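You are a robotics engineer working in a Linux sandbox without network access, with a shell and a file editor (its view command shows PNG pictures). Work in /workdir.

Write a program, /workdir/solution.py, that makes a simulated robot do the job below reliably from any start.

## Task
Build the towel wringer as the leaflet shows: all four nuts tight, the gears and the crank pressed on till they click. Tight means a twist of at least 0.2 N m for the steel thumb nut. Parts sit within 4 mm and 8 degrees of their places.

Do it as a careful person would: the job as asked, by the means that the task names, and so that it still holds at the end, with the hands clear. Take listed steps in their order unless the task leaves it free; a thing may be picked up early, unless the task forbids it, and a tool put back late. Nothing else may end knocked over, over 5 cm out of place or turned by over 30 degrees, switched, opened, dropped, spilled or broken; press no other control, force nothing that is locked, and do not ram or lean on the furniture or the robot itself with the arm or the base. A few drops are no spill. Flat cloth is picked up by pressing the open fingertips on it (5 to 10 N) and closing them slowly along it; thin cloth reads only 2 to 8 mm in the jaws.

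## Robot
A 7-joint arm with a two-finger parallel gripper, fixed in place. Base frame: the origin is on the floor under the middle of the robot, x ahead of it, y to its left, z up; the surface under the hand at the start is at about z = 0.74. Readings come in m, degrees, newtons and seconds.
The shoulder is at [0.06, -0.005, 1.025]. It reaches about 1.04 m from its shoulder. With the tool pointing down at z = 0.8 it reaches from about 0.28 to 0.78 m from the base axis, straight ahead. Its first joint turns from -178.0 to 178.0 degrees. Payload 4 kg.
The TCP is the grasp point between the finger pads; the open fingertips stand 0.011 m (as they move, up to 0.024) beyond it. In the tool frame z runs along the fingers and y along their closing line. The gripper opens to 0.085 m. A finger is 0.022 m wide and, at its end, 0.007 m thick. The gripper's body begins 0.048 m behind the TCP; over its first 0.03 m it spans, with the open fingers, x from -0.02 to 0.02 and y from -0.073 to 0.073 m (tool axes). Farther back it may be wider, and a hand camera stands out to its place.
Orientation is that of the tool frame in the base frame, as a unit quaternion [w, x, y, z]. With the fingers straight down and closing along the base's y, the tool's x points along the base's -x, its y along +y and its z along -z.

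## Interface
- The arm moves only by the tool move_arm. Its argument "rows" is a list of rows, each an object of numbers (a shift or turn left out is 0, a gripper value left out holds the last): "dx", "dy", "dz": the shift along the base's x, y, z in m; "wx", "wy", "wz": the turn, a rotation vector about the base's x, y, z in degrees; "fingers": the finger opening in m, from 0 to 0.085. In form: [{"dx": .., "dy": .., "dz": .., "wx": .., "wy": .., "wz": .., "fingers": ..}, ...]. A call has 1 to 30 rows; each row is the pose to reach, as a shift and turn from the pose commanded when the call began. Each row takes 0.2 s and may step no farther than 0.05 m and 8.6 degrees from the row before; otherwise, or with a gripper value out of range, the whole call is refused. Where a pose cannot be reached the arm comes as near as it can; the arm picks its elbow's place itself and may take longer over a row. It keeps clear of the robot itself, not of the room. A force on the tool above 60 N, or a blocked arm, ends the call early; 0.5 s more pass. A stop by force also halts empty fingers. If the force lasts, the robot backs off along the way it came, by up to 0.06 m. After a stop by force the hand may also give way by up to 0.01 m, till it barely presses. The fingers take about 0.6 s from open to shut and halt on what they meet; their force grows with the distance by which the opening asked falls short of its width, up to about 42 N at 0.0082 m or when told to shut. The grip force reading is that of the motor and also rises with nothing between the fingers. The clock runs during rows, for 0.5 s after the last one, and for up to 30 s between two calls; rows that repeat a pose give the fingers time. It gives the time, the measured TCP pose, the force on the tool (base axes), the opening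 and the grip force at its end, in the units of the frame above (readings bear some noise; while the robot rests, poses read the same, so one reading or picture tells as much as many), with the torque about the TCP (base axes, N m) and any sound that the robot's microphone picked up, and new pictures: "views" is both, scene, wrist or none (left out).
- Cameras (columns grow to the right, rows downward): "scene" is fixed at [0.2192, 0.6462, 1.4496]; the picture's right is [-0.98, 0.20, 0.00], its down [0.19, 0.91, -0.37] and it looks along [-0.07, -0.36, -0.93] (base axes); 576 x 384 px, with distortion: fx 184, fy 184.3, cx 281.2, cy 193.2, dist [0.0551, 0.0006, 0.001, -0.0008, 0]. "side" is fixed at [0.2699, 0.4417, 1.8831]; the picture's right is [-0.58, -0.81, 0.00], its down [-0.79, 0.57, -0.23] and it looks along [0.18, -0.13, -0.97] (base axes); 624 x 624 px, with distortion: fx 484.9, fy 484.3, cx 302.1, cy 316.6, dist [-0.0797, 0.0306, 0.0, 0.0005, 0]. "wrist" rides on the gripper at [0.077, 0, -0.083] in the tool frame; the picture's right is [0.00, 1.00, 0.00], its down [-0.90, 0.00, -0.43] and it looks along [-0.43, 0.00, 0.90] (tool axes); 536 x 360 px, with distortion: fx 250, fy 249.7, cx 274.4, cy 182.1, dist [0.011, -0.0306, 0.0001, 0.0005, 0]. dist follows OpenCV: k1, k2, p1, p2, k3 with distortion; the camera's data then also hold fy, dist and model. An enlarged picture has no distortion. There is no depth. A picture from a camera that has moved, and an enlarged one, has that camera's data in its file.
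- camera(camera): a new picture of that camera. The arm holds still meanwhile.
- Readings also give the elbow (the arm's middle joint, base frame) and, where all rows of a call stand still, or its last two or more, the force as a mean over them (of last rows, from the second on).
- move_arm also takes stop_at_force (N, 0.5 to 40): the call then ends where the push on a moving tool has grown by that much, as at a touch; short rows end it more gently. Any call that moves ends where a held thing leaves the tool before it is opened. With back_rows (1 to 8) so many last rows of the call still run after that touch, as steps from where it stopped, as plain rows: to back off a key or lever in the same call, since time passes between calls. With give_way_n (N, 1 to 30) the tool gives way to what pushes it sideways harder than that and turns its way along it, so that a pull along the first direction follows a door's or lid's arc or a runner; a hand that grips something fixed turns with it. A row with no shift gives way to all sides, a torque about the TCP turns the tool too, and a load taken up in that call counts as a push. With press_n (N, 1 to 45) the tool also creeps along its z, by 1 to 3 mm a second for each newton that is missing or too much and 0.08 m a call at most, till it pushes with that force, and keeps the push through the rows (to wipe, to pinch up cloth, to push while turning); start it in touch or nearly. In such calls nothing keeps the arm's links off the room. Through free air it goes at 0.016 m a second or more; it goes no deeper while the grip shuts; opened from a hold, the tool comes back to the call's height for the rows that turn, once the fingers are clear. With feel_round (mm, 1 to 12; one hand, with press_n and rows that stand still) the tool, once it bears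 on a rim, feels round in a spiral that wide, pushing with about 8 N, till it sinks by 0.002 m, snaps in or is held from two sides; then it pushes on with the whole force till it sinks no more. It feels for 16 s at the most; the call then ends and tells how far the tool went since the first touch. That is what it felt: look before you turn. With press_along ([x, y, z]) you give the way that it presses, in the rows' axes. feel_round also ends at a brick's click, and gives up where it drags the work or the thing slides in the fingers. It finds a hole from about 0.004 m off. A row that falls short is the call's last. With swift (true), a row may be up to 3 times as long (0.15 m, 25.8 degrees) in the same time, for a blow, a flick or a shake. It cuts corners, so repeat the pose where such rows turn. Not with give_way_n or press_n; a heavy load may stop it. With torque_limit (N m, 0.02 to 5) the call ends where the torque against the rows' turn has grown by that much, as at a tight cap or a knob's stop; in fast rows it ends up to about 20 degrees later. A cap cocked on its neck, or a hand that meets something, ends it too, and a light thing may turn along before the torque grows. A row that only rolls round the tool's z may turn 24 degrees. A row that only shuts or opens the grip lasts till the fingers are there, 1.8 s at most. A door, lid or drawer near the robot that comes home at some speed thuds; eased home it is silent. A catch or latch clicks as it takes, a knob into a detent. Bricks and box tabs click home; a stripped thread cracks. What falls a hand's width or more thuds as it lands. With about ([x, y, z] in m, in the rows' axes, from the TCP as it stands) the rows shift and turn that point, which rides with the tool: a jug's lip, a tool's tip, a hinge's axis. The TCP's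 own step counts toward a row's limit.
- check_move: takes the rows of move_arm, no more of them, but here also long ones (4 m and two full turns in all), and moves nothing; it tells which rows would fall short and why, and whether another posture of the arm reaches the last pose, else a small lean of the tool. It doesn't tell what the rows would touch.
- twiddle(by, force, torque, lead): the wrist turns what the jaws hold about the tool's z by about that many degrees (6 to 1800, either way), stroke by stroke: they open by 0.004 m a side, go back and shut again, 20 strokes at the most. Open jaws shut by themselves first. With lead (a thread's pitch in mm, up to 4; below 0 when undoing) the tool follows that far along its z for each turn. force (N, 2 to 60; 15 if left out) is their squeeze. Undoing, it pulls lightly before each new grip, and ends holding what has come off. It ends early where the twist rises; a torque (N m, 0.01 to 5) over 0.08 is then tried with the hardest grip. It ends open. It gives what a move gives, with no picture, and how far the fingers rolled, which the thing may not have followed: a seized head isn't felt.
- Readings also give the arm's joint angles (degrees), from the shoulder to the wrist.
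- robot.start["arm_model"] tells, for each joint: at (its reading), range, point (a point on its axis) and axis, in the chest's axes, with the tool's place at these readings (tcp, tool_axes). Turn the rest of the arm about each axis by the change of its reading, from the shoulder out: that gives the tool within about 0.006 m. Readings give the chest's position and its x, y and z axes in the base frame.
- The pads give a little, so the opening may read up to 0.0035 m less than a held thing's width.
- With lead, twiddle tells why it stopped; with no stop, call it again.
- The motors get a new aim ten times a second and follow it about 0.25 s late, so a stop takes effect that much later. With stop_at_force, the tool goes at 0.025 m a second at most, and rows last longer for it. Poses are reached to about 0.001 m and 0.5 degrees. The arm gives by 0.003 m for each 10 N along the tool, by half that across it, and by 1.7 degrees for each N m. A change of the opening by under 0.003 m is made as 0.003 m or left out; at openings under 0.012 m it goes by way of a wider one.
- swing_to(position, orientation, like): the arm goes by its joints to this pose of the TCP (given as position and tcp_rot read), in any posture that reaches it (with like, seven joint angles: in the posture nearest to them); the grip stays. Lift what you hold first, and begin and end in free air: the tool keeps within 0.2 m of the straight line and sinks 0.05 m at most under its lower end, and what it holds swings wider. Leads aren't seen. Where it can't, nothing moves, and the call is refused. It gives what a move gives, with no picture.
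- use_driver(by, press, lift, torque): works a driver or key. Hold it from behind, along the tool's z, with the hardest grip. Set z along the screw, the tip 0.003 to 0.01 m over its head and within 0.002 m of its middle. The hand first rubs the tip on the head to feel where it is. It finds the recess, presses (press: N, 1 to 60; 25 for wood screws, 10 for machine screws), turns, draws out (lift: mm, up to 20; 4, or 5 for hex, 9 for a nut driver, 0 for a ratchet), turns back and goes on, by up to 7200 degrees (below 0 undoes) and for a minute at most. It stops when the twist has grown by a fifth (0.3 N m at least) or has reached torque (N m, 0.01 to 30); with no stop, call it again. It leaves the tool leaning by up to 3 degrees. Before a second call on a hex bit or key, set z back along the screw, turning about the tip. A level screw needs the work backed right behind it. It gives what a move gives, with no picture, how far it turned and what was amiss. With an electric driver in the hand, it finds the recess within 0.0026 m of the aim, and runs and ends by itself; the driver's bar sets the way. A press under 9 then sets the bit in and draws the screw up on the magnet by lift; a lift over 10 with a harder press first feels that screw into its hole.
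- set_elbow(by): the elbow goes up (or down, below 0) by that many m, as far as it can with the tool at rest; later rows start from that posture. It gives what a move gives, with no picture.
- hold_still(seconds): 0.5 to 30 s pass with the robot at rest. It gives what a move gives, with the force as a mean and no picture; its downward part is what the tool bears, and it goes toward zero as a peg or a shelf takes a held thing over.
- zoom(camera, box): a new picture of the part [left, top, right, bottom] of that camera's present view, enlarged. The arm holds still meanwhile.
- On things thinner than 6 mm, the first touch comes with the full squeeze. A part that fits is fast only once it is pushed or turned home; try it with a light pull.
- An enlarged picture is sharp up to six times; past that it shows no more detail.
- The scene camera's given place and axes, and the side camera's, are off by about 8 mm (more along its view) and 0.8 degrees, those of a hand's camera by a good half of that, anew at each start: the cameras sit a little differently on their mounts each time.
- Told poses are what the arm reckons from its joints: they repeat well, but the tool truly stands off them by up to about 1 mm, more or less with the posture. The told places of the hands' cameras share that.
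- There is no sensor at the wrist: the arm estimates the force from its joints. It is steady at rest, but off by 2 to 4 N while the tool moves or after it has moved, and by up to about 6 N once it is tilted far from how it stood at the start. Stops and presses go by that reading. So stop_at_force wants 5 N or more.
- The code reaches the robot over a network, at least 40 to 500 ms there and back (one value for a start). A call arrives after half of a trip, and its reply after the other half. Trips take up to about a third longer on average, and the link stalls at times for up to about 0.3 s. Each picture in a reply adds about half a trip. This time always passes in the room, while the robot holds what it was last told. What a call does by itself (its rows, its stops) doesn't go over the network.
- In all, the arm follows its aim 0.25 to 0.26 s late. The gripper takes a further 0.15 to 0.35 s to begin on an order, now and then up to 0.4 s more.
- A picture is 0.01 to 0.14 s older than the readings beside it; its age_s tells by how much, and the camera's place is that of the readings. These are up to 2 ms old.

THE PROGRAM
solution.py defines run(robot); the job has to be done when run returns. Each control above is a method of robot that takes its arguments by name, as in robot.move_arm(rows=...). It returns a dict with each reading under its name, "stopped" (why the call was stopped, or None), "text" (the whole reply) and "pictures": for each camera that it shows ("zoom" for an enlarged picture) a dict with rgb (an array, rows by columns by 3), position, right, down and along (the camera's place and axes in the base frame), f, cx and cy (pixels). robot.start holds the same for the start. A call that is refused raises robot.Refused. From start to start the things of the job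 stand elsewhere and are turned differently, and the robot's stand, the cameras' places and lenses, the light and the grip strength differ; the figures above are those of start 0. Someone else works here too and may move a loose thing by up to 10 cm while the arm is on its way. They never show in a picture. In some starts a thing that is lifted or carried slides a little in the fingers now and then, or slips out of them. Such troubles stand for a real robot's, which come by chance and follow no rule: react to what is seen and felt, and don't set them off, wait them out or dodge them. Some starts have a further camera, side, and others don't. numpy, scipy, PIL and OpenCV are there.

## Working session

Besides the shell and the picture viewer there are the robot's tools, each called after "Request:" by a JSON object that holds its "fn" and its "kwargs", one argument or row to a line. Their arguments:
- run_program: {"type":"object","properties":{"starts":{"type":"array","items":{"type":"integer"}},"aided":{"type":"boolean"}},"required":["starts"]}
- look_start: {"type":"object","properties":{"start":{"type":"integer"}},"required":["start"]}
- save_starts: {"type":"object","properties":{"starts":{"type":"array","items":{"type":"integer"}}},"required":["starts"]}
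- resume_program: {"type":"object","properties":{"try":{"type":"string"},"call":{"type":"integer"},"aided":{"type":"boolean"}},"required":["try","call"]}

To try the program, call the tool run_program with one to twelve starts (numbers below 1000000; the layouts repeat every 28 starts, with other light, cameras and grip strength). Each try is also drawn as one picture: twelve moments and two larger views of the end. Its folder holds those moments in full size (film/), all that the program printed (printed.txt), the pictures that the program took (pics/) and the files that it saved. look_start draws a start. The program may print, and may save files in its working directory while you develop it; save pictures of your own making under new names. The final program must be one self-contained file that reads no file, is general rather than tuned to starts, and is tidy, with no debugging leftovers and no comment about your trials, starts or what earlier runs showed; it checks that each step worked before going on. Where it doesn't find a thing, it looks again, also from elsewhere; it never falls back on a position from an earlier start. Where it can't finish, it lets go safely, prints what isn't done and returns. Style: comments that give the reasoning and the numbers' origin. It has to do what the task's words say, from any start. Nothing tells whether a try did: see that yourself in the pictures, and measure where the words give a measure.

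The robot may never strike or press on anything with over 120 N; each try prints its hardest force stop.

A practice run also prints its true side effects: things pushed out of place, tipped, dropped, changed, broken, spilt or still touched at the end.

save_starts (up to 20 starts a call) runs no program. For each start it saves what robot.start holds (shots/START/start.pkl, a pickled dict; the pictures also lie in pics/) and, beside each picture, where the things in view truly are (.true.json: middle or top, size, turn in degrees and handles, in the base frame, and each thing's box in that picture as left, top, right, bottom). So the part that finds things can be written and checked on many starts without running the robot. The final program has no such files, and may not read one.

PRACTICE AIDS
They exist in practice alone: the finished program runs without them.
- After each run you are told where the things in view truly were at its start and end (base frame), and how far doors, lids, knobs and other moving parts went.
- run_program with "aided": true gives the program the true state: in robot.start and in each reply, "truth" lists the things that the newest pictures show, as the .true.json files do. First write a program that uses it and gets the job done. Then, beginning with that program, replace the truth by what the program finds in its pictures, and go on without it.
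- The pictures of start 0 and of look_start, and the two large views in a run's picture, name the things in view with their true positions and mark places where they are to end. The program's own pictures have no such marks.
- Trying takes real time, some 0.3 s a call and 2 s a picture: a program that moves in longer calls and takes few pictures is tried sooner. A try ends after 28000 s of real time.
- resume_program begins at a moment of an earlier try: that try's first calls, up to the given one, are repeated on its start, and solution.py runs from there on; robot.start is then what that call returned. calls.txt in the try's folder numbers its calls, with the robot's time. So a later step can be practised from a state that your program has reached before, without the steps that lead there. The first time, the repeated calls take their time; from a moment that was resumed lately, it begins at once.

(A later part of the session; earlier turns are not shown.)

```bash
cd /workdir && cat src/c_parts.py
```

```text
# ---------------------------------------------------------------------------------------------
# The kit. Sizes were measured by fitting these shapes to enlarged pictures from several sides.
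# ---------------------------------------------------------------------------------------------

SIDES = (1, -1)
CORNERS = tuple(itertools.product(SIDES, SIDES))


def slab(half_x, half_y, bottom, top):
    return Box((-half_x, half_x), (-half_y, half_y), (bottom, top))


def mirrored(xs, ys, zs):
    """A box and those of its mirror images in x and y that differ from it."""
    spans = {(tuple(sorted(s * np.array(xs))), tuple(sorted(t * np.array(ys)))) for s, t in CORNERS}
    return [Box(x, y, zs) for x, y in sorted(spans)]


def lathe(*profile, at=(0, 0)):
    """A turned piece with the given (z, radius) profile."""
    return [Rod((*at, a[0]), (*at, b[0]), a[1], b[1])
            for a, b in zip(profile, profile[1:]) if a[0] != b[0]]


def holes(places, radius, *heights):
    return [((*place, z), Z, radius) for place in places for z in heights]


class Kind:
    """What is known of one kind of thing.

    body maps materials to the solids by which it is sought; the first one leads the search.
    details are further solids. period is the turn about its z that leaves it unchanged (0 if it
    is round). It is laid out turned by laid, with its lowest point raised over the table; tipped
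    lists the other turns in which it can come to rest, and wobble is the doubt about those. sure
    is the edge support from which it counts as seen: chance edges give up to 0.35, a well
    modelled thing 0.5 and more. bore gives the heights of the two mouths of a dark bore.
    """

    def __init__(self, name, count, body, details=(), rims=(), period=180, step=1.5,
                 laid=(0 * Z,), raised=0, tipped=(), wobble=0, skin=None, bore=(), sure=0.42):
        self.name, self.count, self.period = name, count, period
        self.wobble, self.bore, self.sure = wobble, bore, sure
        solids = [solid for group in body.values() for solid in group]
        self.shape = Shape(solids + list(details), rims, step)
        self.rough = Shape(solids, rims, self.shape.radius / 7)
        self.small = self.shape.radius < 70     # held, it shows whole in one picture
        self.skin = skin or {name: self.inside(group) for name, group in body.items()}
        self.laid = [self.resting(turn(rotvec), raised) for rotvec in laid]
        self.rests = [self.resting(turn(rotvec), 0) for rotvec in (*laid, *tipped)]

    @staticmethod
    def inside(solids):
        shape = Shape(solids, step=100)
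        points = np.random.default_rng(0).uniform(shape.corners.min(0), shape.corners.max(0),
                                                  (1500, 3))
        return points[shape.distance(points) < -0.5][:30]

    def foot(self, pose):
        return apply(pose, self.shape.corners)[:, 2].min()

    def resting(self, pose, height):
        return shift(z=height - self.foot(pose)) @ pose

    def looks(self, pose):
        """The materials that show from above in a pose, each with points of it."""
        if self.bore and abs(pose[2, 2]) > 0.9:
            return {"hole": np.array([self.bore[int(pose[2, 2] > 0)] * Z]), **self.skin}
        return self.skin


UPRIGHT_X, STUD_Y, PEG_Y = 100, 28, 66.1
STUDS = [(s * UPRIGHT_X, t * STUD_Y) for s, t in CORNERS]
PEGS = [(s * UPRIGHT_X, t * PEG_Y) for s, t in CORNERS]

FRAME = Kind(
    "frame", 1, step=4, sure=0.35,
    body={"green": [slab(125, 70, 0, 11), *mirrored((92.2, 107.8), (-35.6, 35.6), (1, 64.3)),
                    *mirrored((92.2, 107.8), (12.8, 35.6), (64.3, 152.5)),
                    *mirrored((92.2, 107.8), (35.6, 84.7), (84, 94.3))]},
    details=[*mirrored((82.8, 85.6), (-32, 32), (1, 14.3)),
             *mirrored((24.6, 82.8), (29.2, 32), (1, 14.3)),
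             *[rod for at in STUDS for rod in
               lathe((152.5, 6), (180, 6), (180, 2.9), (200.5, 2.9), (202, 2), at=at)],
             *[rod for at in PEGS for rod in lathe((94.3, 2.8), (106, 2.8), (108, 1.6), at=at)]])
PAN = Kind(
    "drip pan", 1, step=2, tipped=(180 * X, 90 * X), sure=0.33,     # its edges are mere glints
    body={"grey": [slab(76, 23, 0, 1.6), *mirrored((-76, 76), (25.2, 27.2), (1.6, 22)),
                   *mirrored((78.4, 80.4), (-23, 23), (1.6, 22))]})
BLOCK = Kind(
    "bearing block", 2, step=1, tipped=(90 * X, 90 * Y, 180 * X),
    body={"brass": [slab(11.35, 11.85, 0, 11.7),
                    *mirrored((-11.35, 11.35), (6.7, 11.85), (11.7, 26)),
                    *mirrored((8.7, 11.35), (11.85, 16.9), (0, 26))]})
LOWER_ROLLER = Kind(
    "lower roller", 1, period=0, step=2, laid=(90 * Y,), raised=5.6,
    body={"white": lathe((-86, 22), (86, 22))},
    details=[*lathe((-113.5, 5.9), (-88, 5.9), (-88, 20), (-86, 22)),
             *lathe((86, 22), (88, 20), (88, 5.9), (113.5, 5.9), (113.5, 5), (127.5, 5),
                    (127.5, 4), (142.5, 4), (143.5, 3))])
UPPER_ROLLER = Kind(
    "upper roller", 1, period=0, step=2, laid=(90 * Y,), raised=5.6,
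    body={"blue": lathe((-86, 22), (86, 22))},
    details=[*[rod for s in SIDES for rod in lathe(*[(s * z, r) for z, r in (
                 (86, 22), (88, 20), (88, 15), (90.3, 15), (90.3, 11.7), (109, 11.7), (109, 5.9),
                 (113.5, 5.9))])],
             *lathe((113.5, 5), (123.5, 5), (124.5, 4))])
BOARD = Kind(
    "feed board", 2, step=2, raised=18, body={"wood": [slab(113, 22, 0, 8)]},
    rims=holes([(s * UPRIGHT_X, 0) for s in SIDES], 3.8, 0, 8))
SADDLE = Kind(
    "pressure saddle", 2, step=1, tipped=(90 * X, 90 * Y, 143 * X, 128 * Y, 180 * X),
    body={"white": [slab(11.4, 11.9, 4.7, 13.8), *mirrored((8.7, 11.4), (11.9, 16.9), (4.7, 13.8)),
                    *lathe((13.8, 4.9), (22, 4.9))]},
    details=[*mirrored((-8.6, 8.6), (8, 11.8), (0, 4.7)), *lathe((22, 4.9), (24, 3.5))])
SPRING = Kind(
    "spring", 2, period=0, step=1, raised=1, tipped=(90 * Y,),
    body={"red": lathe((1, 8.7), (25, 8.7))}, rims=holes([(0, 0)], 5.4, 1, 25))
BRIDGE = Kind(
    "bridge", 1, step=2, raised=18, rims=holes(STUDS, 3.9, 0, 8),
    body={"green": [slab(86.3, 16, 0, 8), *mirrored((86.3, 114), (-39.9, 39.9), (0, 8))]})
NUT = Kind(
    "thumb nut", 4, period=0, step=1, tipped=(90 * Y, 180 * Y), bore=(1, 14),
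    body={"grey": lathe((0, 7), (4.4, 7), (4.4, 12.4), (15, 12.4))},
    rims=holes([(0, 0)], 4, 0) + holes([(0, 0)], 3.3, 15))
GEAR = Kind(
    "gear", 2, period=0, tipped=(90 * Y, 180 * Y), sure=0.3,        # its teeth are not modelled
    body={"black": lathe((0, 22.8), (10, 22.8))}, rims=holes([(0, 0)], 5.3, 0, 10))
GEAR.rests[1][2, 3] = 21.5      # on its edge, it stands lower than the tips of its teeth suggest
CRANK = Kind(
    "crank", 1, period=360, laid=(90 * X, -90 * X, 0 * X), rims=holes([(0, 0)], 4.1, 0, 16),
    wobble=(0, 0, 0.7, 3, 3, 0),        # it lies on its hub and its handle
    body={"brown": lathe((13, 9), (45, 9.4), at=(61, 0)),
          "green": [*lathe((0, 11), (16, 11)), Box((8, 61), (-7, 7), (0, 7))]},
    details=[*lathe((0, 7), (7, 7), (7, 6), (13, 9), at=(61, 0)),
             *lathe((45, 9.4), (56, 5.9), at=(61, 0))])

# The rollers look alike end for end but for these shaft ends, which take the gears.
SHAFT_ENDS = {LOWER_ROLLER: Shape(lathe((128, 4), (143, 4)), step=1),
              UPPER_ROLLER: Shape(lathe((120, 5), (124, 5)), step=1)}
# A gear looks alike on both sides but for this chamfer of its bore, which has to go on first.
CHAMFER = Shape(lathe((0, 6.3), (0.3, 6.3)), step=0.5)
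OVERTURNED = turn(180 * X, GEAR.shape.centre)

# An A3 sheet that leans back by 30 degrees, ruled into three rows.
LEAFLET = Kind(
    "leaflet", 1, period=360, step=10, sure=0.3, laid=(60 * X,),
    body={"print": [Box((-210, 210), (0, 297), (-1.5, 0)), Box((-203, 203), (8, 94), (0, 0.2)),
                    Box((-203, 203), (181, 267), (0, 0.2))]},
    skin={"print": np.array([(x, y, 0) for x in range(-175, 176, 25) for y in (25, 70)])})

# What stays on the table, in the axes of the thing that it bears.
FIXTURES = {
    LEAFLET: Shape([Box((-210, 210), (0, 297), (-120, -2))], step=10),
    BRIDGE: Shape([slab(60, 24, -18, -14), *mirrored((47, 60), (-24, 24), (-14, 0))], step=4),
    BOARD: Shape([slab(70, 38, -18, -15), *mirrored((57, 70), (-38, 38), (-14, 0))], step=4),
    **dict.fromkeys(SHAFT_ENDS, Shape([Box((14, 28), (-40, 40), (-68, 68))], step=4))}

# The large ones come first, as each find hides its pixels from the later searches.
KINDS = (FRAME, LEAFLET, BRIDGE, UPPER_ROLLER, LOWER_ROLLER, BOARD, CRANK, GEAR, BLOCK, SPRING,
         PAN, SADDLE, NUT)

# The doubt about the pose of a thing that lies on the table, and of one that fell on other things.
ON_TABLE, ASKEW = (5, 5, 0.01, 0.01, 0.01, 8), (5, 5, 6, 8, 8, 8)
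# The heights of those: the frame's base, the laden racks, the boards, the posts and the bridge.
LEDGES = (12, 26, 103, 150, 188)


def scan(view, kind, rest, props=()):
    """(score, pose) of where a kind seems to lie as rest does; on one of the props, if given."""
    blockers = view.hand + view.blockers
    view = view.halved if kind.shape.radius > 100 else view
    looks = kind.looks(rest)
    material, points = next(iter(looks.items()))
    anchor, foot = apply(rest, points.mean(0)), kind.foot(rest)
    free = ~view.silhouette(blockers, foot + 2)
    scale = view.scale(view.on_level(view.middle, anchor[2])[0])
    girth = max(0.3, 0.3 * scale * np.median(np.std(points, axis=0)))
    like = cv2.GaussianBlur(view.paint(material) * free, (0, 0), girth)
    # A thing's middle may be a bore or in shade, and the frame's covered by what is built in.
    like = cv2.morphologyEx(like, cv2.MORPH_DILATE if kind is FRAME else cv2.MORPH_CLOSE,
                            np.ones((1 + int((90 if kind is FRAME else 12) * scale),) * 2))
    edgy = cv2.GaussianBlur(view.edge_maps.max(0) * free, (0, 0), 0.4 * scale * kind.shape.radius)
    stride = 2 if len(points) > 1 else 1
    spots = view.on_level(
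        stride * np.argwhere(((like > 0.45) & (edgy > 0.08))[::stride, ::stride])[:, ::-1],
        anchor[2])
    out = norm((spots - SHOULDER)[:, :2], axis=1)
    spots = spots[(out > 245) & (out < 1150)]      # past the robot's own stand, and not too far
    if props:
        spots = spots[np.min([shape.distance(apply(inv(pose), spots + (foot - anchor[2]) * Z))
                              for shape, pose in props], axis=0) < 5 + kind.shape.radius / 3]
    # What is hidden or outside the picture counts neither for nor much against a pose.
    layers = [np.where(free, layer, 0.2) for layer in view.edge_maps]
    layers += [np.where(free, view.paint(name), 0.3) for name in looks]
    layers = np.pad(np.float32(layers), ((0, 0), (1, 1), (1, 1)), constant_values=0.25)
    period = kind.period if abs(rest[2, 2]) > 0.99 else 360 if kind.period else 180
    yaws = np.arange(0, max(period, 1), np.degrees(2.5 / (scale * kind.shape.radius)))
    found = []
    # Within a tile the outline is seen from much the same side.
    tiles = (spots[:, :2] // 150) @ (1, 100)
    for tile in (spots[tiles == key] for key in np.unique(tiles)):
        moves = np.float32((tile - tile.mean(0)) @ view.pose[:3, :3]).T[:, :, None]

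        def gather(points, layer):
            x, y, z = moves + np.float32((points - view.eye) @ view.pose[:3, :3]).T[:, None]
            column, row = (
                (along / z * np.float32(focal) + np.float32(middle + 1.5)).clip(0, int(size) + 1)
                .astype(np.int32) for along, focal, middle, size
                in zip((x, y), view.focal, view.middle, view.size))
            return layers.take((np.int32(layer) * layers.shape[1] + row) * layers.shape[2]
                               + column).mean(1)

        for yaw in yaws:
            pose = shift(*tile.mean(0)) @ turn(yaw * Z) @ shift(*-anchor) @ rest
            if kind is LEAFLET and abs(wrap(heading(pose[:, 1]) - heading(tile[0]))) > 50:
                continue        # it stands facing the reader
            points, _, normals = view.trace(kind.rough, pose)
            some = slice(None, None, len(points) // 70 + 1)
            score = gather(points[some], np.round(heading(normals[some].T) / 22.5) % 8)
            for layer, skin in enumerate(looks.values(), 8):
                score *= gather(apply(pose, skin), layer) ** (1 / len(looks))
            found += [(score[k], tile[k], yaw)
                      for k in np.argsort(-score)[:max(3, 200 // len(yaws))] if score[k] > 0.08]
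    peaks = []
    for score, spot, yaw in sorted(found, key=first, reverse=True):
        if all(norm(spot - other) > 15 or abs(wrap(yaw - turned, period or 1)) > 40
               for _, other, turned in peaks):
            peaks.append((score, spot, yaw))
            if len(peaks) == kind.count + 9:
                break
    return [(score, shift(*spot) @ turn(yaw * Z) @ shift(*-anchor) @ rest)
            for score, spot, yaw in peaks]


def likeness(views, kind, pose):
    """How well (0-1) the colours at a pose suit the kind."""
    shares = []
    for name, skin in kind.looks(pose).items():
        values = []
        for view in views:
            points = apply(pose, skin)
            column, row = view.project(points[view.sees(points)]).round().astype(int).T
            values += list(view.paint(name)[row, column])
        shares.append(np.mean(values) if values else 0.3)
    return np.prod(shares) ** (1 / len(shares))


def candidates(views, kind, rests, props=()):
    """Poses of a kind that the views bear out together, the best first, with their scores."""
    guesses = [(score, pose, index) for index, view in enumerate(views) for rest in rests
               for score, pose in scan(view, kind, rest, props)]
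    if not guesses:
        return []
    scores, poses, sources = map(np.array, zip(*guesses))
    centres = (poses @ np.r_[kind.shape.centre, 1])[:, :3]
    near = norm(centres[:, None] - centres, axis=2) < 7 + kind.shape.radius / 15
    # What truly lies on the table turns up at the same spot in several views.
    votes = sum(np.max(near * scores * (sources == index), axis=1) for index in set(sources))
    chosen = []
    for k in np.argsort(-scores * np.sqrt(votes)):
        if near[k, chosen].sum() < 3 and len(chosen) < 8 + 5 * kind.count:
            chosen.append(k)
    found = [fit(views, kind.shape, pose, ASKEW if props else ON_TABLE, (6, 4, 2))
             for pose in poses[chosen]]
    return sorted(((support * likeness(views, kind, pose), pose) for pose, support in found),
                  key=first, reverse=True)
```

```bash
cd /workdir && cat src/f_grasp.py
```

```text
# ---------------------------------------------------------------------------------------------
# Where the parts go, and how to hold them for it.
# ---------------------------------------------------------------------------------------------

class Seat:
    """A part's place in the frame's axes; the gears are at the frame's +x end.

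    The part comes in against the direction out, and can first catch on something entry mm from
    home. Where the hand can't follow it all the way, it may slide the last drop mm by itself.
    The last thread mm are screwed.
    """

    def __init__(self, kind, pose, entry, drop=0, thread=0, out=Z):
        self.kind, self.pose, self.out = kind, pose, out
        self.entry, self.drop, self.thread = entry, drop, thread


LOWER_SHAFT, UPPER_SHAFT = shift(z=82.5) @ turn(90 * Y), shift(z=126.5) @ turn(90 * Y)

# In the leaflet's order. The heights are the parts' sizes added up.
SEATS = [Seat(PAN, shift(z=12), 5),
         *[Seat(BLOCK, shift(s * UPRIGHT_X, 0, 65), 88, drop=24) for s in SIDES],
         Seat(LOWER_ROLLER, LOWER_SHAFT, 30),
         *[Seat(BOARD, shift(0, s * PEG_Y, 95), 13) for s in SIDES],
         Seat(UPPER_ROLLER, UPPER_SHAFT, 36),
         *[Seat(SADDLE, shift(s * UPRIGHT_X, 0, 138), 15, drop=10) for s in SIDES],
         *[Seat(SPRING, shift(s * UPRIGHT_X, 0, 152), 10) for s in SIDES],
         Seat(BRIDGE, shift(z=180), 22),
         *[Seat(NUT, shift(*at, 188), 14, thread=6) for at in STUDS],
         Seat(GEAR, shift(113) @ LOWER_SHAFT, 31, out=X),
         Seat(GEAR, shift(113) @ UPPER_SHAFT, 12, out=X),
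         Seat(CRANK, shift(127.5) @ LOWER_SHAFT, 16, out=X)]

Grasp = namedtuple("Grasp", "pose width point cost")    # pose: the tool's, in the part's axes
# The part's pose, the tool's in its axes, and the mm by which the fingers open and the part falls.
Station = namedtuple("Station", "pose tool play drop")
Plan = namedtuple("Plan", "cost thing grasp pick place")

# The hand stops this far short of a grasp to look: small parts are then clear of the fingers.
STAND_OFF = shift(z=-55)


def pinches(point, closing, approach, width, depths, cost=0.0, leans=range(-180, 180, 15),
            lean_cost=0.02, lead=0):
    """Grasps round a point: leaning about the closing line, with the tips depths beyond it.

    On a low part, leaning pads go on by up to lead mm, so that their lowest corners bear on it.
    """
    grasps = []
    for side, lean, (rank, depth) in itertools.product(SIDES, leans, enumerate(depths)):
        pose = (from_axes(np.cross(side * closing, approach), side * closing, approach, point)
                @ shift(np.copysign(lead * np.sin(np.radians(2 * lean)), lean)) @ turn(lean * Y)
                @ shift(z=depth - fingertip(width)))
        grasps.append(Grasp(pose, width, np.array(point, float),
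                            cost + 0.5 * rank + lean_cost * min(abs(lean), 60)))
    return grasps


def bar_pinches(middle, along, approach, width, depths, offsets, rolls=(0,)):
    """Grasps across a long part, best near its middle and with the nearer end well in view."""
    grasps = []
    for offset, roll in itertools.product(offsets, rolls):
        rolled = apply(turn(roll * along), approach)
        # Rolled, the tips go deeper, so that the upper one still bears on the part.
        deeper = np.add(depths, width / 2 * np.sin(np.radians(abs(roll))))
        for grasp in pinches(middle + offset * along, np.cross(rolled, along), rolled, width,
                             deeper, abs(offset) / 30 + abs(roll) / 3, range(-50, 51, 10), 0.01):
            ends = apply(inv(grasp.pose @ CAMERA), middle + np.outer(SIDES, 115 * along))
            shown = np.all(ends[:, 1] > -0.68 * ends[:, 2])     # below the picture's upper edge
            grasps.append(grasp._replace(cost=grasp.cost + 2 * (not shown)))
    return grasps


GRASPS = {
    PAN: bar_pinches(11 * Z, X, -Z, 54, (2, -2), (0, 15, 30)),
    BLOCK: (pinches(13 * Z, X, -Z, 23, (-2, 4)) + pinches(13 * Z, Y, -Z, 34, (4, -2), 1)
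            + pinches(13 * Z, Z, X, 26, (4, -2), 1)),
    LOWER_ROLLER: bar_pinches(3 * Z, Z, X, 44, (12, 7), (0, 10, -10)),
    UPPER_ROLLER: bar_pinches(0 * Z, Z, X, 44, (12, 7), (0, 10, -10)),
    BOARD: bar_pinches(4 * Z, X, -Z, 44, (8, 5, 2, -0.5), (0, 20, 35, 90),
                       rolls=(0, 5, -5, 10, -10, 15, -15)),
    SADDLE: pinches(9.3 * Z, X, -Z, 23, (2, -1)) + pinches(9.3 * Z, Y, -Z, 34, (4, -1), 1),
    SPRING: pinches(13 * Z, X, -Z, 17.5, (3, -1)),
    BRIDGE: bar_pinches(4 * Z, X, -Z, 32, (8, 5, 2, -1), (0, 15, 28)),
    NUT: pinches(9.5 * Z, X, -Z, 25.5, (5, 2, -1, -5.5), lead=7),
    GEAR: pinches(5 * Z, X, -Z, 44, (3, 0, -2.5, -6), lead=8),
    CRANK: (pinches(8 * Z, Y, -Z, 22, (3, 1, -2), lead=8)
            + pinches(61 * X + 30 * Z, X, -Z, 18.5, (8, 4, 1), 1)),
}


def likes(kind, pose):
    """The poses in which a kind looks the same as in this one."""
    return [pose @ turn(angle * Z) for angle in range(0, 360, kind.period or 10)]


def reaches(poses, grasp):
    """(effort, part's pose) for those of the poses at which the arm can hold the grasp."""
    found = []
    for pose in poses:
        tool = pose @ grasp.pose
        joints = best_posture(tool) if tool[2, 2] < -0.2 else None
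        if joints is not None:
            found.append((strain(joints) + 1 + tool[2, 2] + 3 * abs(tool[2, 1]), pose))
    return sorted(found, key=first)


def finger_play(scene, thing, pose, tool, width, way, plays):
    """The first of plays by which the fingers can be open round a thing and on the way off it."""
    def roomy(opening, shares):
        # 1.2 mm is a little more than the arm's error.
        return all(scene.room(hand_bodies(shift(*share * way) @ tool, opening), thing,
                              enough=2) >= 1.2 for share in shares)

    if roomy(width, [0]) and follows(best_posture(tool),
                                     [shift(*share * way) @ tool for share in (0.3, 0.6, 1)]):
        for play in plays:
            if (gap(hand_bodies(tool, width + play), [(thing.kind.shape, pose)], 2) >= 1.5
                    and roomy(width + play, (0, 0.1, 0.25, 0.45, 0.7, 1))):
                return play
    return None


def picks_of(scene, thing, grasp, reached):
    """(effort, Station) for those of the reached poses at which the fingers get at a thing."""
    # A small thing in a tight spot may be taken askew: the jaws turn it square as they shut.
    skews = (0, 12, -12, 24, -24) if thing.kind in (BLOCK, SADDLE) else (0,)
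    for skew, blind, (effort, pose) in itertools.product(skews, (False, True), reached):
        tool = turn(skew * Z, apply(pose, grasp.point)) @ pose @ grasp.pose
        if thing.bars(tool) or scene.screens(thing, pose, tool @ STAND_OFF) != blind:
            continue
        play = finger_play(scene, thing, pose, tool, grasp.width, -60 * tool[:3, 2],
                           np.array([14, 9, 5]) + abs(skew) / 2)
        if play:
            hand = [body for back in (0, 25, 50)
                    for body in hand_bodies(tool @ shift(z=-back), grasp.width)]
            tight = 10 - gap(hand, scene.obstacles(thing), 10)
            yield (effort + (14 - play) / 8 + tight / 6 + abs(skew) / 2 + 2 * blind,
                   Station(pose, inv(pose) @ tool, play, 0))


def places_of(scene, thing, grasp, reached, seat):
    """(effort, Station) for those of the reached poses at which the fingers can leave a thing."""
    out, entry = (scene.frame.pose[:3, :3] @ seat.out, seat.entry) if seat else (Z, 10)
    drops = range(0, seat.drop + 1, 2) if seat else [0]
    for (effort, pose), drop in itertools.product(reached, drops):
        held = shift(z=drop) @ pose
        play = finger_play(scene, thing, held, held @ grasp.pose, grasp.width, (entry + 30) * out,
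                           plays=[8])
        if play:
            lined_up = shift(*(entry + 8) * out) @ pose
            blind = bool(seat) and scene.screens(thing, lined_up, lined_up @ grasp.pose)
            yield effort + drop / 12 + 2 * blind, Station(pose, grasp.pose, play, drop)


def plan_move(scene, thing, start, goal, seat=None):
    """The best Plan to take a thing from start to goal (its seat, or a place on the table)."""
    kind = thing.kind
    starts, goals = likes(kind, start), likes(kind, goal)
    options = []
    for grasp in GRASPS[kind]:
        # A nut is turned about the tool's z; the crank is pushed on by its hub.
        if seat and (kind is NUT and grasp.pose[2, 2] > -0.999 or kind is CRANK and grasp.point[0]):
            continue
        picks = reaches(starts, grasp)
        places = picks and reaches(goals, grasp)
        if places:
            options.append((grasp.cost + picks[0][0] + places[0][0], grasp, picks, places))
    best = None
    for hope, grasp, picks, places in sorted(options, key=first):
        if best and hope > best.cost - 0.2:
            break
        pick = min(itertools.islice(picks_of(scene, thing, grasp, picks), 3),
                   key=first, default=None)
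        place = pick and next(places_of(scene, thing, grasp, places, seat), None)
        if place and (not best or grasp.cost + pick[0] + place[0] < best.cost):
            best = Plan(grasp.cost + pick[0] + place[0], thing, grasp, pick[1], place[1])
    return best


def free_spots(scene, thing):
    """Spots in easy reach with the most room round them. Amid the kit, there is surely table."""
    spots = np.array([around_shoulder(bearing, radius, scene.table)
                      for bearing in range(-88, 89, 4) for radius in range(400, 641, 30)])
    spots = spots[depth_in(scene.extent, spots) > 15]
    room = np.min([shape.distance(apply(inv(pose), spots + height * Z)) - height / 2
                   for shape, pose in scene.obstacles(thing) for height in (5, 90)], axis=0)
    merit = np.minimum(room, thing.kind.shape.radius + 50) - norm(spots - thing.centre, axis=1) / 25
    chosen = []
    for spot in spots[np.argsort(-merit)]:
        if all(norm(spot - other) > 55 for other in chosen):
            chosen.append(spot)
    return chosen[:5]


def stopovers(scene, thing, rests):
    """Poses in which a thing can be put down, the handiest first."""
    kind = thing.kind
    for spot, rest in itertools.product(free_spots(scene, thing), rests):
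        period = (kind.period or 1) if abs(rest[2, 2]) > 0.99 else 360
        for yaw in range(0, period, 45):
            pose = (shift(*spot) @ turn((from_shoulder(spot)[0] + yaw) * Z)
                    @ shift(*-apply(rest, kind.shape.centre)[:2]) @ rest)
            if gap([(kind.shape, pose)], scene.obstacles(thing)) > 12:
                yield pose


def plan_stopover(scene, thing, seat):
    """A Plan that puts a thing down where it can be gripped anew for its seat, or None."""
    kind = thing.kind

    def by_way_of(rests, onward):
        # The cheapest of the first few stopovers that lead on, and the costs from each that does.
        options, costs = [], []
        for pose in stopovers(scene, thing, rests):
            cost = onward(pose)
            if cost < np.inf:
                costs.append((cost, pose))
                plan = plan_move(scene, thing, thing.pose, pose)
                options += [(plan.cost + cost, plan)] if plan else []
            if len(options) == 6 or len(costs) == 16:
                break
        return min(options, key=first, default=(0, None))[1], sorted(costs, key=first)

    def cost_of(start, goal, seat=None):
        plan = plan_move(scene, thing, start, goal, seat)
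        return plan.cost if plan else np.inf

    def cost_to_seat(pose):
        return cost_of(pose, scene.frame.pose @ seat.pose, seat)

    def cost_by_lasts(pose):
        costs = (cost + cost_of(pose, last) for cost, last in lasts[:8])
        return next(filter(np.isfinite, costs), np.inf)

    plan, lasts = by_way_of([kind.rests[len(kind.laid) - 1]], cost_to_seat)
    # What lies on its head, or with its top away from the robot, is stood up in two goes. A gear
    # takes one, since it is put on as it stands on its edge.
    on_a_side = [rest for rest in kind.rests if abs(rest[2, 2]) < 0.1]
    return plan or by_way_of(on_a_side, cost_to_seat if kind is GEAR else cost_by_lasts)[0]


# The frame is slid by a grip across both posts of one upright, with the palm above its studs.
FRAME_GRASP = Grasp(shift(UPRIGHT_X, 0, 164) @ FINGERS_DOWN, 72, np.array([UPRIGHT_X, 0, 150]), 0)
# Drawn sideways there, a plate that bears on its corners turns about this point by itself. A turn
# about any other point takes a torque that wrings the posts out of the fingers.
PIVOT = -130 * X
# The room that the wringer takes once it is built; nothing could be lifted from under its boards.
BUILT = Shape([slab(125, 92, 0, 200)], step=10)


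def handy(scene, pose, spare):
    """Whether nuts, gears and crank can be put on a frame at this pose, give or take spare mm."""
    def reached(tools):
        postures = (posture(shift(*way) @ tool) for tool in tools
                    for way in spare * np.array([X, -X, Y, -Y]))
        return all(joints is not None and joints[3] > 20 for joints in postures)

    def pushes(places, slants):
        # places are the ends of the push as the frame's (x, z); slants are the tool's (dip, spin).
        for dip, spin in slants:
            tools = [pose @ shift(out, 0, height) @ turn(spin * X) @ turn(-dip * Y)
                     @ from_axes(Z, Y, -X, 22 * X) for out, height in places]
            if reached(tools) and scene.room(hand_bodies(tools[0], 52), *scene.things) > 10:
                return True
        return False

    crank = [(CRANK.rough, pose @ shift(out) @ SEATS[-1].pose) for out in (0, 45)]
    return (reached(shift(*at) @ turn(from_shoulder(at)[0] * Z) @ FINGERS_DOWN
                    for at in apply(pose, [(*stud, 255) for stud in STUDS]))
            and pushes(((180, 82), (118, 82), (160, 126)), ((30, 0), (30, 25), (30, -25)))
            and pushes(((182, 82), (135, 82)), ((30, 0), (45, 0)))
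            and scene.room(crank, *scene.things) > 5 + spare / 8)


def frame_grip(way):
    """The handier tool pose, in the frame's axes, for sliding it through some poses; or None."""
    options = []
    for roll in (0, 180):
        grip = FRAME_GRASP.pose @ turn(roll * Z)
        path = [posture(pose @ shift(z=up) @ grip) for pose in way for up in (0, 70)]
        if all(joints is not None for joints in path) and np.ptp(path, axis=0).max() < 180:
            options.append((max(map(strain, path)), grip))
    return min(options, key=first, default=(0, None))[1]


def plan_slide(scene):
    """The least slide that makes the frame handy: its poses, and the loose things in its way.

    Held by one end, it is drawn lengthways, turned, and drawn again. The poses have that end at +x.
    """
    frame, best = scene.frame, None
    riding = [thing for thing in scene.things if thing is frame or thing.built_in is not None]
    small = [thing for thing in scene.things if thing.kind.small and thing not in riding]
    options = [((abs(pull) + abs(more)) / 50 + abs(angle) / 20, start, pull, angle, more)
               for start in likes(FRAME, frame.pose) for pull in range(-80, 201, 20)
               for angle in range(-60, 61, 5) for more in range(-90, 91, 30)]
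    for cost, start, pull, angle, more in sorted(options, key=first):
        if best and cost > best[0]:
            break
        end = start @ shift(pull) @ turn(angle * Z, PIVOT) @ shift(more)
        if (depth_in(scene.extent, apply(end, np.outer(SIDES, UPRIGHT_X * X))).min() < -20
                or not any(handy(scene, pose, 12) for pose in likes(FRAME, end))):
            continue
        way = [start @ shift(a * pull) @ turn(b * angle * Z, PIVOT) @ shift(c * more)
               for a, b, c in np.clip((np.arange(13)[:, None] - (0, 4, 10)) / (4, 6, 2), 0, 1)]
        bodies = [(FRAME.rough, pose) for pose in way] + [(BUILT, end)]
        if frame_grip(way) is not None and gap(bodies, scene.obstacles(*riding, *small)) > 10:
            blocking = [thing for thing in small if gap(bodies, [thing.body]) < 14]
            if not best or cost + 2 * len(blocking) < best[0]:
                best = cost + 2 * len(blocking), way, blocking
    if not best:
        raise Trouble("there is no room to bring the frame within reach")
    return best[1:]
```

```bash
cd /workdir && cat src/h_work.py; cat dev.py devhead.py body.py res.py rbody.py
```

```text
# ---------------------------------------------------------------------------------------------
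# Taking things and putting them down.
# ---------------------------------------------------------------------------------------------

TOUCH = 7       # N; the force reading is off by up to 4 N while the arm moves


class Handler(Scout):
    """Grips things, keeps track of how they sit in the fingers, and sets them on the table."""

    def __init__(self, robot):
        super().__init__(robot)
        self.grasp = self.pick = None       # how and where the held thing was taken
        self.gripped = None     # the pose in the fingers that the held thing is expected to keep

    def feel(self, way, step, force=TOUCH):
        """Shift the tool by way, step mm a row, or till it touches; gives the mm left to go."""
        arm = self.arm
        end, left = arm.aim[:3, 3] + way, norm(way)
        for _ in range(4):
            before, stopped = left, arm.move(shift(*left * unit(way)) @ arm.aim, step,
                                             stop_at_force=force)
            left = (end - arm.pose[:3, 3]) @ unit(way)
            # The reading's drift can stop it too; only a real touch does so twice in one place.
            if not stopped or before - left < 1 or left < 2:
                break
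            step = 1 if left < 10 else 2
        log("feel", way, "left %.1f" % left)
        return left

    def find_again(self, thing):
        """Look for a thing that is not where it was: nearby first, then all over the table."""
        self.scene.things.remove(thing)
        stands = self.look_from(places_near(thing.centre, (12, -8)))
        self.search([thing.kind], stands, fallen=True)
        self.survey([thing.kind], fallen=True)

    def check_place(self, thing):
        thing.pose, support, _ = self.close_up(thing)
        if support < 0.9 * thing.kind.sure:
            self.find_again(thing)

    def take(self, plan):
        """Grip a thing as planned and lift it, looking at it till the fingers stand round it."""
        arm, thing, grasp, pick = self.arm, plan.thing, plan.grasp, plan.pick
        thing.pose = pick.pose
        log("take", thing.kind.name, "%.1f" % plan.cost, thing.centre, grasp.pose[:3, 3], grasp.pose[:3, 2], plan.pick.play, plan.place.drop)

        def still_there(within):
            if self.scene.screens(thing, thing.pose, arm.pose):
                return
            pose, support, _ = self.close_up(thing)
            if support < 0.75 * thing.kind.sure or norm((pose - thing.pose)[:3, 3]) > within:
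                self.ease(thing.pose @ pick.tool @ STAND_OFF)
                self.find_again(thing)
                raise Trouble("it was no longer where it had been seen")
            thing.pose = pose

        self.open_to(grasp.width + pick.play)
        self.travel(thing.pose @ pick.tool @ STAND_OFF)
        still_there(7)
        tool = thing.pose @ pick.tool
        self.ease(tool @ shift(z=-35))
        left = self.feel(35 * tool[:3, 2], 4)
        still_there(2.5 + thing.kind.shape.radius / 60)
        if left > 2.5:
            thing.barred.append(tool)
            self.ease(tool @ STAND_OFF)
            raise Trouble("the fingers met something on their way to it")
        arm.grip(0)
        # The jaws centre it and square it up; along their faces it stays where it lay.
        off = apply(inv(arm.pose) @ thing.pose, grasp.point) - apply(inv(grasp.pose), grasp.point)
        self.held, self.grasp, self.pick = thing, grasp, pick
        self.hold = self.gripped = shift(*off * (1, 0, 1)) @ inv(grasp.pose)
        log("gripped", thing.kind.name, arm.opening, off)
        self.check_grip()
        self.feel(8 * Z, 2, 20)
        above = self.above(arm.aim, arm.joints, arm.aim[2, 3] + 30, aside=50, spare=2, margin=1)
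        self.ease(tool @ STAND_OFF if above is None else tool_pose(above))
        self.measure_hold()

    def holding(self):
        # The pads give by up to 3.5 mm.
        return self.held and -5 < self.arm.opening - self.grasp.width < 3

    def check_grip(self):
        if not self.holding():
            raise Trouble(f"the fingers read {self.arm.opening:.0f} mm, not {self.grasp.width:.0f}")

    def views_of_held(self):
        """A view of a small held thing; for a long one, the whole view and its end enlarged."""
        kind, tool = self.held.kind, self.arm.pose
        if kind.small:
            middle = apply(tool @ self.hold, kind.shape.centre)
            return [self.picture(middle, max(42, kind.shape.radius + 5))]
        ends = apply(self.hold, np.outer(SIDES, 0.8 * kind.shape.half * (kind.shape.half > 70)))
        return [self.picture(), self.picture(apply(tool, ends[np.argmax(ends[:, 0])]), 38)]

    def measure_hold(self):
        """Look how the held thing sits in the fingers; gives the views, which show more besides."""
        self.check_grip()
        thing, shape, tool = self.held, self.held.kind.shape, self.arm.pose
        views = self.past(self.views_of_held(), thing)
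        basis = tool @ shift(*apply(self.gripped, self.grasp.point))
        roll = 2 if thing.kind is BOARD else 0.3    # gripped aslant, a board may right itself
        loose = min(1, 35 / shape.radius)           # the jaws square up long things well
        # One camera tells depth poorly, so the depth at which the thing was gripped holds, unless
        # the picture is clearly better explained by its having slid.
        doubt = 1.2 * loose, 0.4, 0.01, roll, 0.4, 0.5 * loose
        pose, support = fit(views, shape, tool @ self.gripped, doubt, (2, 1.2, 0.8, 0.6), basis)
        # A slide goes downward along the pads' faces, and may tilt it about the closing line.
        down = unit(-tool[2, :3] * (1, 0, 1))
        basis = basis @ from_axes(np.cross(Y, down), Y, down, 0 * Z)
        local, slides = inv(basis) @ tool @ self.gripped, []
        for far, tilt in itertools.product((0, 4, 9), (0, 4, -4, 10, -10, 20, -20)):
            guess = basis @ motion((0, 0, far, 0, tilt, 0)) @ local
            doubt = 0.3, 0.4, 3 if far else 0.01, roll, 4, 0.3
            slid, better = fit(views, shape, guess, doubt, (4, 2.5, 1.5, 0.8), basis)
            change = inv(basis) @ slid @ inv(local)
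            swung = np.radians(abs(rotvec_of(change)[1])) * shape.radius
            if change[2, 3] > -0.5 and max(change[2, 3], swung) > 2:
                slides.append((better, slid))
        better, slid = max(slides, key=first, default=(0, pose))
        log("hold", *[x for p, s in ((pose, support), (slid, better)) for d in [inv(basis) @ p @ inv(tool @ self.gripped) @ basis] for x in (d[:3, 3].round(1), rotvec_of(d).round(1), "%.2f" % s)])
        if max(support, better) < FAINT and self.scene.screens(thing, tool @ self.hold, tool):
            return views
        # The spring's slanting coils and a gear's teeth mimic a tilt, so they take more evidence.
        if better > support + {SPRING: max(0.2, support / 2), GEAR: 0.16}.get(thing.kind, 0.08):
            log("SLID")
            pose, support, self.gripped = slid, better, inv(tool) @ slid
        if support < FAINT:
            raise Trouble("it does not sit in the fingers as it should")
        self.hold, thing.pose = inv(tool) @ pose, pose
        return views

    def place_for(self, goal, seat=None):
        """The Station at goal for the thing as it now sits in the fingers, or None."""
        grasp = self.grasp._replace(pose=inv(self.gripped))
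        reached = reaches(likes(self.held.kind, goal), grasp)
        return next(places_of(self.scene, self.held, grasp, reached, seat), (0, None))[1]

    def has_slid(self):
        change = self.gripped @ self.grasp.pose
        return norm(rotvec_of(change)) > 3 or norm(change[:3, 3]) > 4

    def let_go(self, play):
        self.arm.grip(max(self.grasp.width, self.arm.opening) + play)
        self.held.pose, self.held = self.arm.pose @ self.hold, None

    def put_down(self, place=None):
        """Set the held thing down: at a planned place, else where it lay or where there is room."""
        thing = self.held
        if place is None or self.has_slid():
            goals = itertools.chain([(place or self.pick).pose],
                                    stopovers(self.scene, thing, thing.kind.rests))
            place = next(filter(None, map(self.place_for, goals)), None)
        # If the hand can't level it, it goes back the way it came, and its old place levels it.
        place = place._replace(tool=inv(self.hold)) if place else self.pick
        tool = place.pose @ place.tool
        sag = max(0, thing.kind.foot(place.pose) - thing.kind.foot(tool @ self.hold))
        self.travel(shift(z=30 + sag) @ tool)
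        self.ease(shift(z=10 + sag) @ tool)
        self.feel(-(10.5 + sag) * Z, 1.5, TOUCH if sag < 1 else BUMP)
        self.let_go(place.play)
        self.ease(shift(z=40) @ self.arm.aim)
        thing.pose = place.pose
        self.check_place(thing)
from pk import *
import time
for f in sorted(glob.glob('/workdir/src/*.py')): exec(compile(open(f).read(),f,'exec'))
np.set_printoptions(precision=2,suppress=True,linewidth=200)
def tool(c):
    T=shift(*c['p']*1000);T[:3,:3]=c['R'];return T
def draw(v,items,sc=1,col=(255,0,255),im=None):
    if im is None: im=cv2.resize(gam(v.rgb),None,fx=sc,fy=sc,interpolation=cv2.INTER_CUBIC)
    for sh,T in items:
        P,px,_=v.trace(sh,T)
        for p in px[v.sees(P)]:
            x,y=np.round((p+.5)*sc-.5).astype(int);im[y,x]=col
            if sc>1: im[y,x+1]=col
    return im
exec(open('/workdir/devhead.py').read().replace("open('log.txt','w')","sys.stdout"))
def state(run,start,tag): return load_state(open(rundir(run,start)+'/state_%s.txt'%tag).read().split()[1],None)


# ---- development only ----
import pickle, time, traceback
np.set_printoptions(precision=2,suppress=True,linewidth=220)
LOG=open('log.txt','w')
def log(*a): print(*a,file=LOG,flush=True)
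SKIP=('stopped','text','time_s','position','tcp_rot','wrist_force','torque','width','grasp_force','elbow','chest position','chest axes','truth','pictures',"joints allow a turn about the tool's z of",'arm_model','joint angles')
class Rec:
    def __init__(s,r): s.r=r;s.start=r.start;s.Refused=r.Refused;s.n=0;s.meta=[];s.last=r.start;s.t0=time.time()
    def __getattr__(s,name):
        def f(**kw):
            s.n+=1;k={a:(len(b) if a=='rows' else np.round(b,2).tolist() if isinstance(b,(list,float)) else b) for a,b in kw.items() if a not in('position','orientation','camera','box')}
            try: r=getattr(s.r,name)(**kw)
            except s.Refused as e: log('  #%d'%s.n,name,k,'REFUSED',e);raise
            if name in('camera','zoom'):
                c={a:b for a,b in list(r['pictures'].values())[0].items() if a!='rgb'}
                c.update(q=np.array(s.last['joint angles']),p=np.array(s.last['position']),R=Rotation.from_quat(np.roll(s.last['tcp_rot'],-1)).as_matrix(),width=s.last['width'],truth=r.get('truth'),call=s.n,name=name)
                s.meta.append(c);pickle.dump(s.meta,open('meta.pkl','wb'));log('  #%d'%s.n,name,'pic',len(s.meta)-1)
            else:
                s.last=r
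                log('  #%d'%s.n,name,k,'t',r['time_s'],np.array(r['position'])*1e3,'F',r['wrist_force'],'w %.1f'%(r['width']*1e3),r['grasp_force'],'q',np.round(r['joint angles']).astype(int).tolist(),r['stopped'] or '',{a:b for a,b in r.items() if a not in SKIP} or '')
            return r
        return f
import base64, io, zlib
NAMED={k.name:k for k in KINDS};NAMED.update({'fx'+k.name:s for k,s in FIXTURES.items()});NAMED.update({'seat%d'%i:s for i,s in enumerate(SEATS)})
def dump_state(w):
    class P(pickle.Pickler):
        def persistent_id(s,o):
            if o is w.robot:return 'robot'
            if isinstance(o,type) and globals().get(o.__name__) is o and o.__module__==Thing.__module__:return 'cls'+o.__name__
            for n,k in NAMED.items():
                if k is o:return n
    w.lens.rgb=None
    b=io.BytesIO();P(b).dump(w);return base64.b64encode(zlib.compress(b.getvalue())).decode()
def load_state(s,robot):
    class U(pickle.Unpickler):
        def persistent_load(s,n):return robot if n=='robot' else globals().get(n[3:],Fitter) if n.startswith('cls') else NAMED[n]
    w=U(io.BytesIO(zlib.decompress(base64.b64decode(s)))).load()
    if not hasattr(w.arm,'offsets'):w.arm.offsets=np.zeros(7)
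    w.arm.clicked=False
    for t in w.scene.things:t.barred=getattr(t,'barred',[])
    return w
def checkpoint(w,tag):
    open('state_%s.txt'%tag,'w').write('%d %s'%(w.robot.n,dump_state(w)));log('== checkpoint',tag,'call',w.robot.n,'real %.0f'%(time.time()-w.robot.t0))
def job(w,first_seat=-1,last=19):
    try:
        if first_seat<0: w.persist(w.look_round);checkpoint(w,'survey')
        for i in range(max(first_seat,0),last):
            if i==1: w.persist(w.set_frame_handy);checkpoint(w,'handy')
            w.persist(w.build_in,SEATS[i]);checkpoint(w,'s%d'%i)
        w.stand_clear();w.picture();log('ALL DONE')
    except Exception: log(traceback.format_exc())
def run(robot): job(Fitter(Rec(robot)))
import sys,glob
# usage: res.py run start tag  -> builds solution.py that resumes there
d=glob.glob('/workdir/runs/%03d_start%s*'%(int(sys.argv[1]),sys.argv[2]))[0]
n,s=open(d+'/state_%s.txt'%sys.argv[3]).read().split()
src=''.join(open(f).read() for f in sorted(glob.glob('/workdir/src/*.py'))+['/workdir/devhead.py','/workdir/body.py'])
src+='\nSTATE=%r\ndef resume(robot):\n    robot=Rec(robot);robot.n=%s;w=load_state(STATE,robot);w.__class__=globals().get("Dev",Fitter);w.filled=getattr(w,"filled",{});return w\n'%(s,n)+open('/workdir/rbody.py').read()
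open('/workdir/solution.py','w').write(src);compile(src,'s','exec');print(d.split('/')[-1],n)
def run(robot):
    w=resume(robot);w.arm.reply=robot.start;w.arm.aim=w.arm.pose
    t=w.scene.loose(GEAR)[0];t.pose=shift(*w.arm.pose[:3,3])
    try: w.find_again(t)
    except Exception: log(traceback.format_exc())
    job(w,17,19)
```

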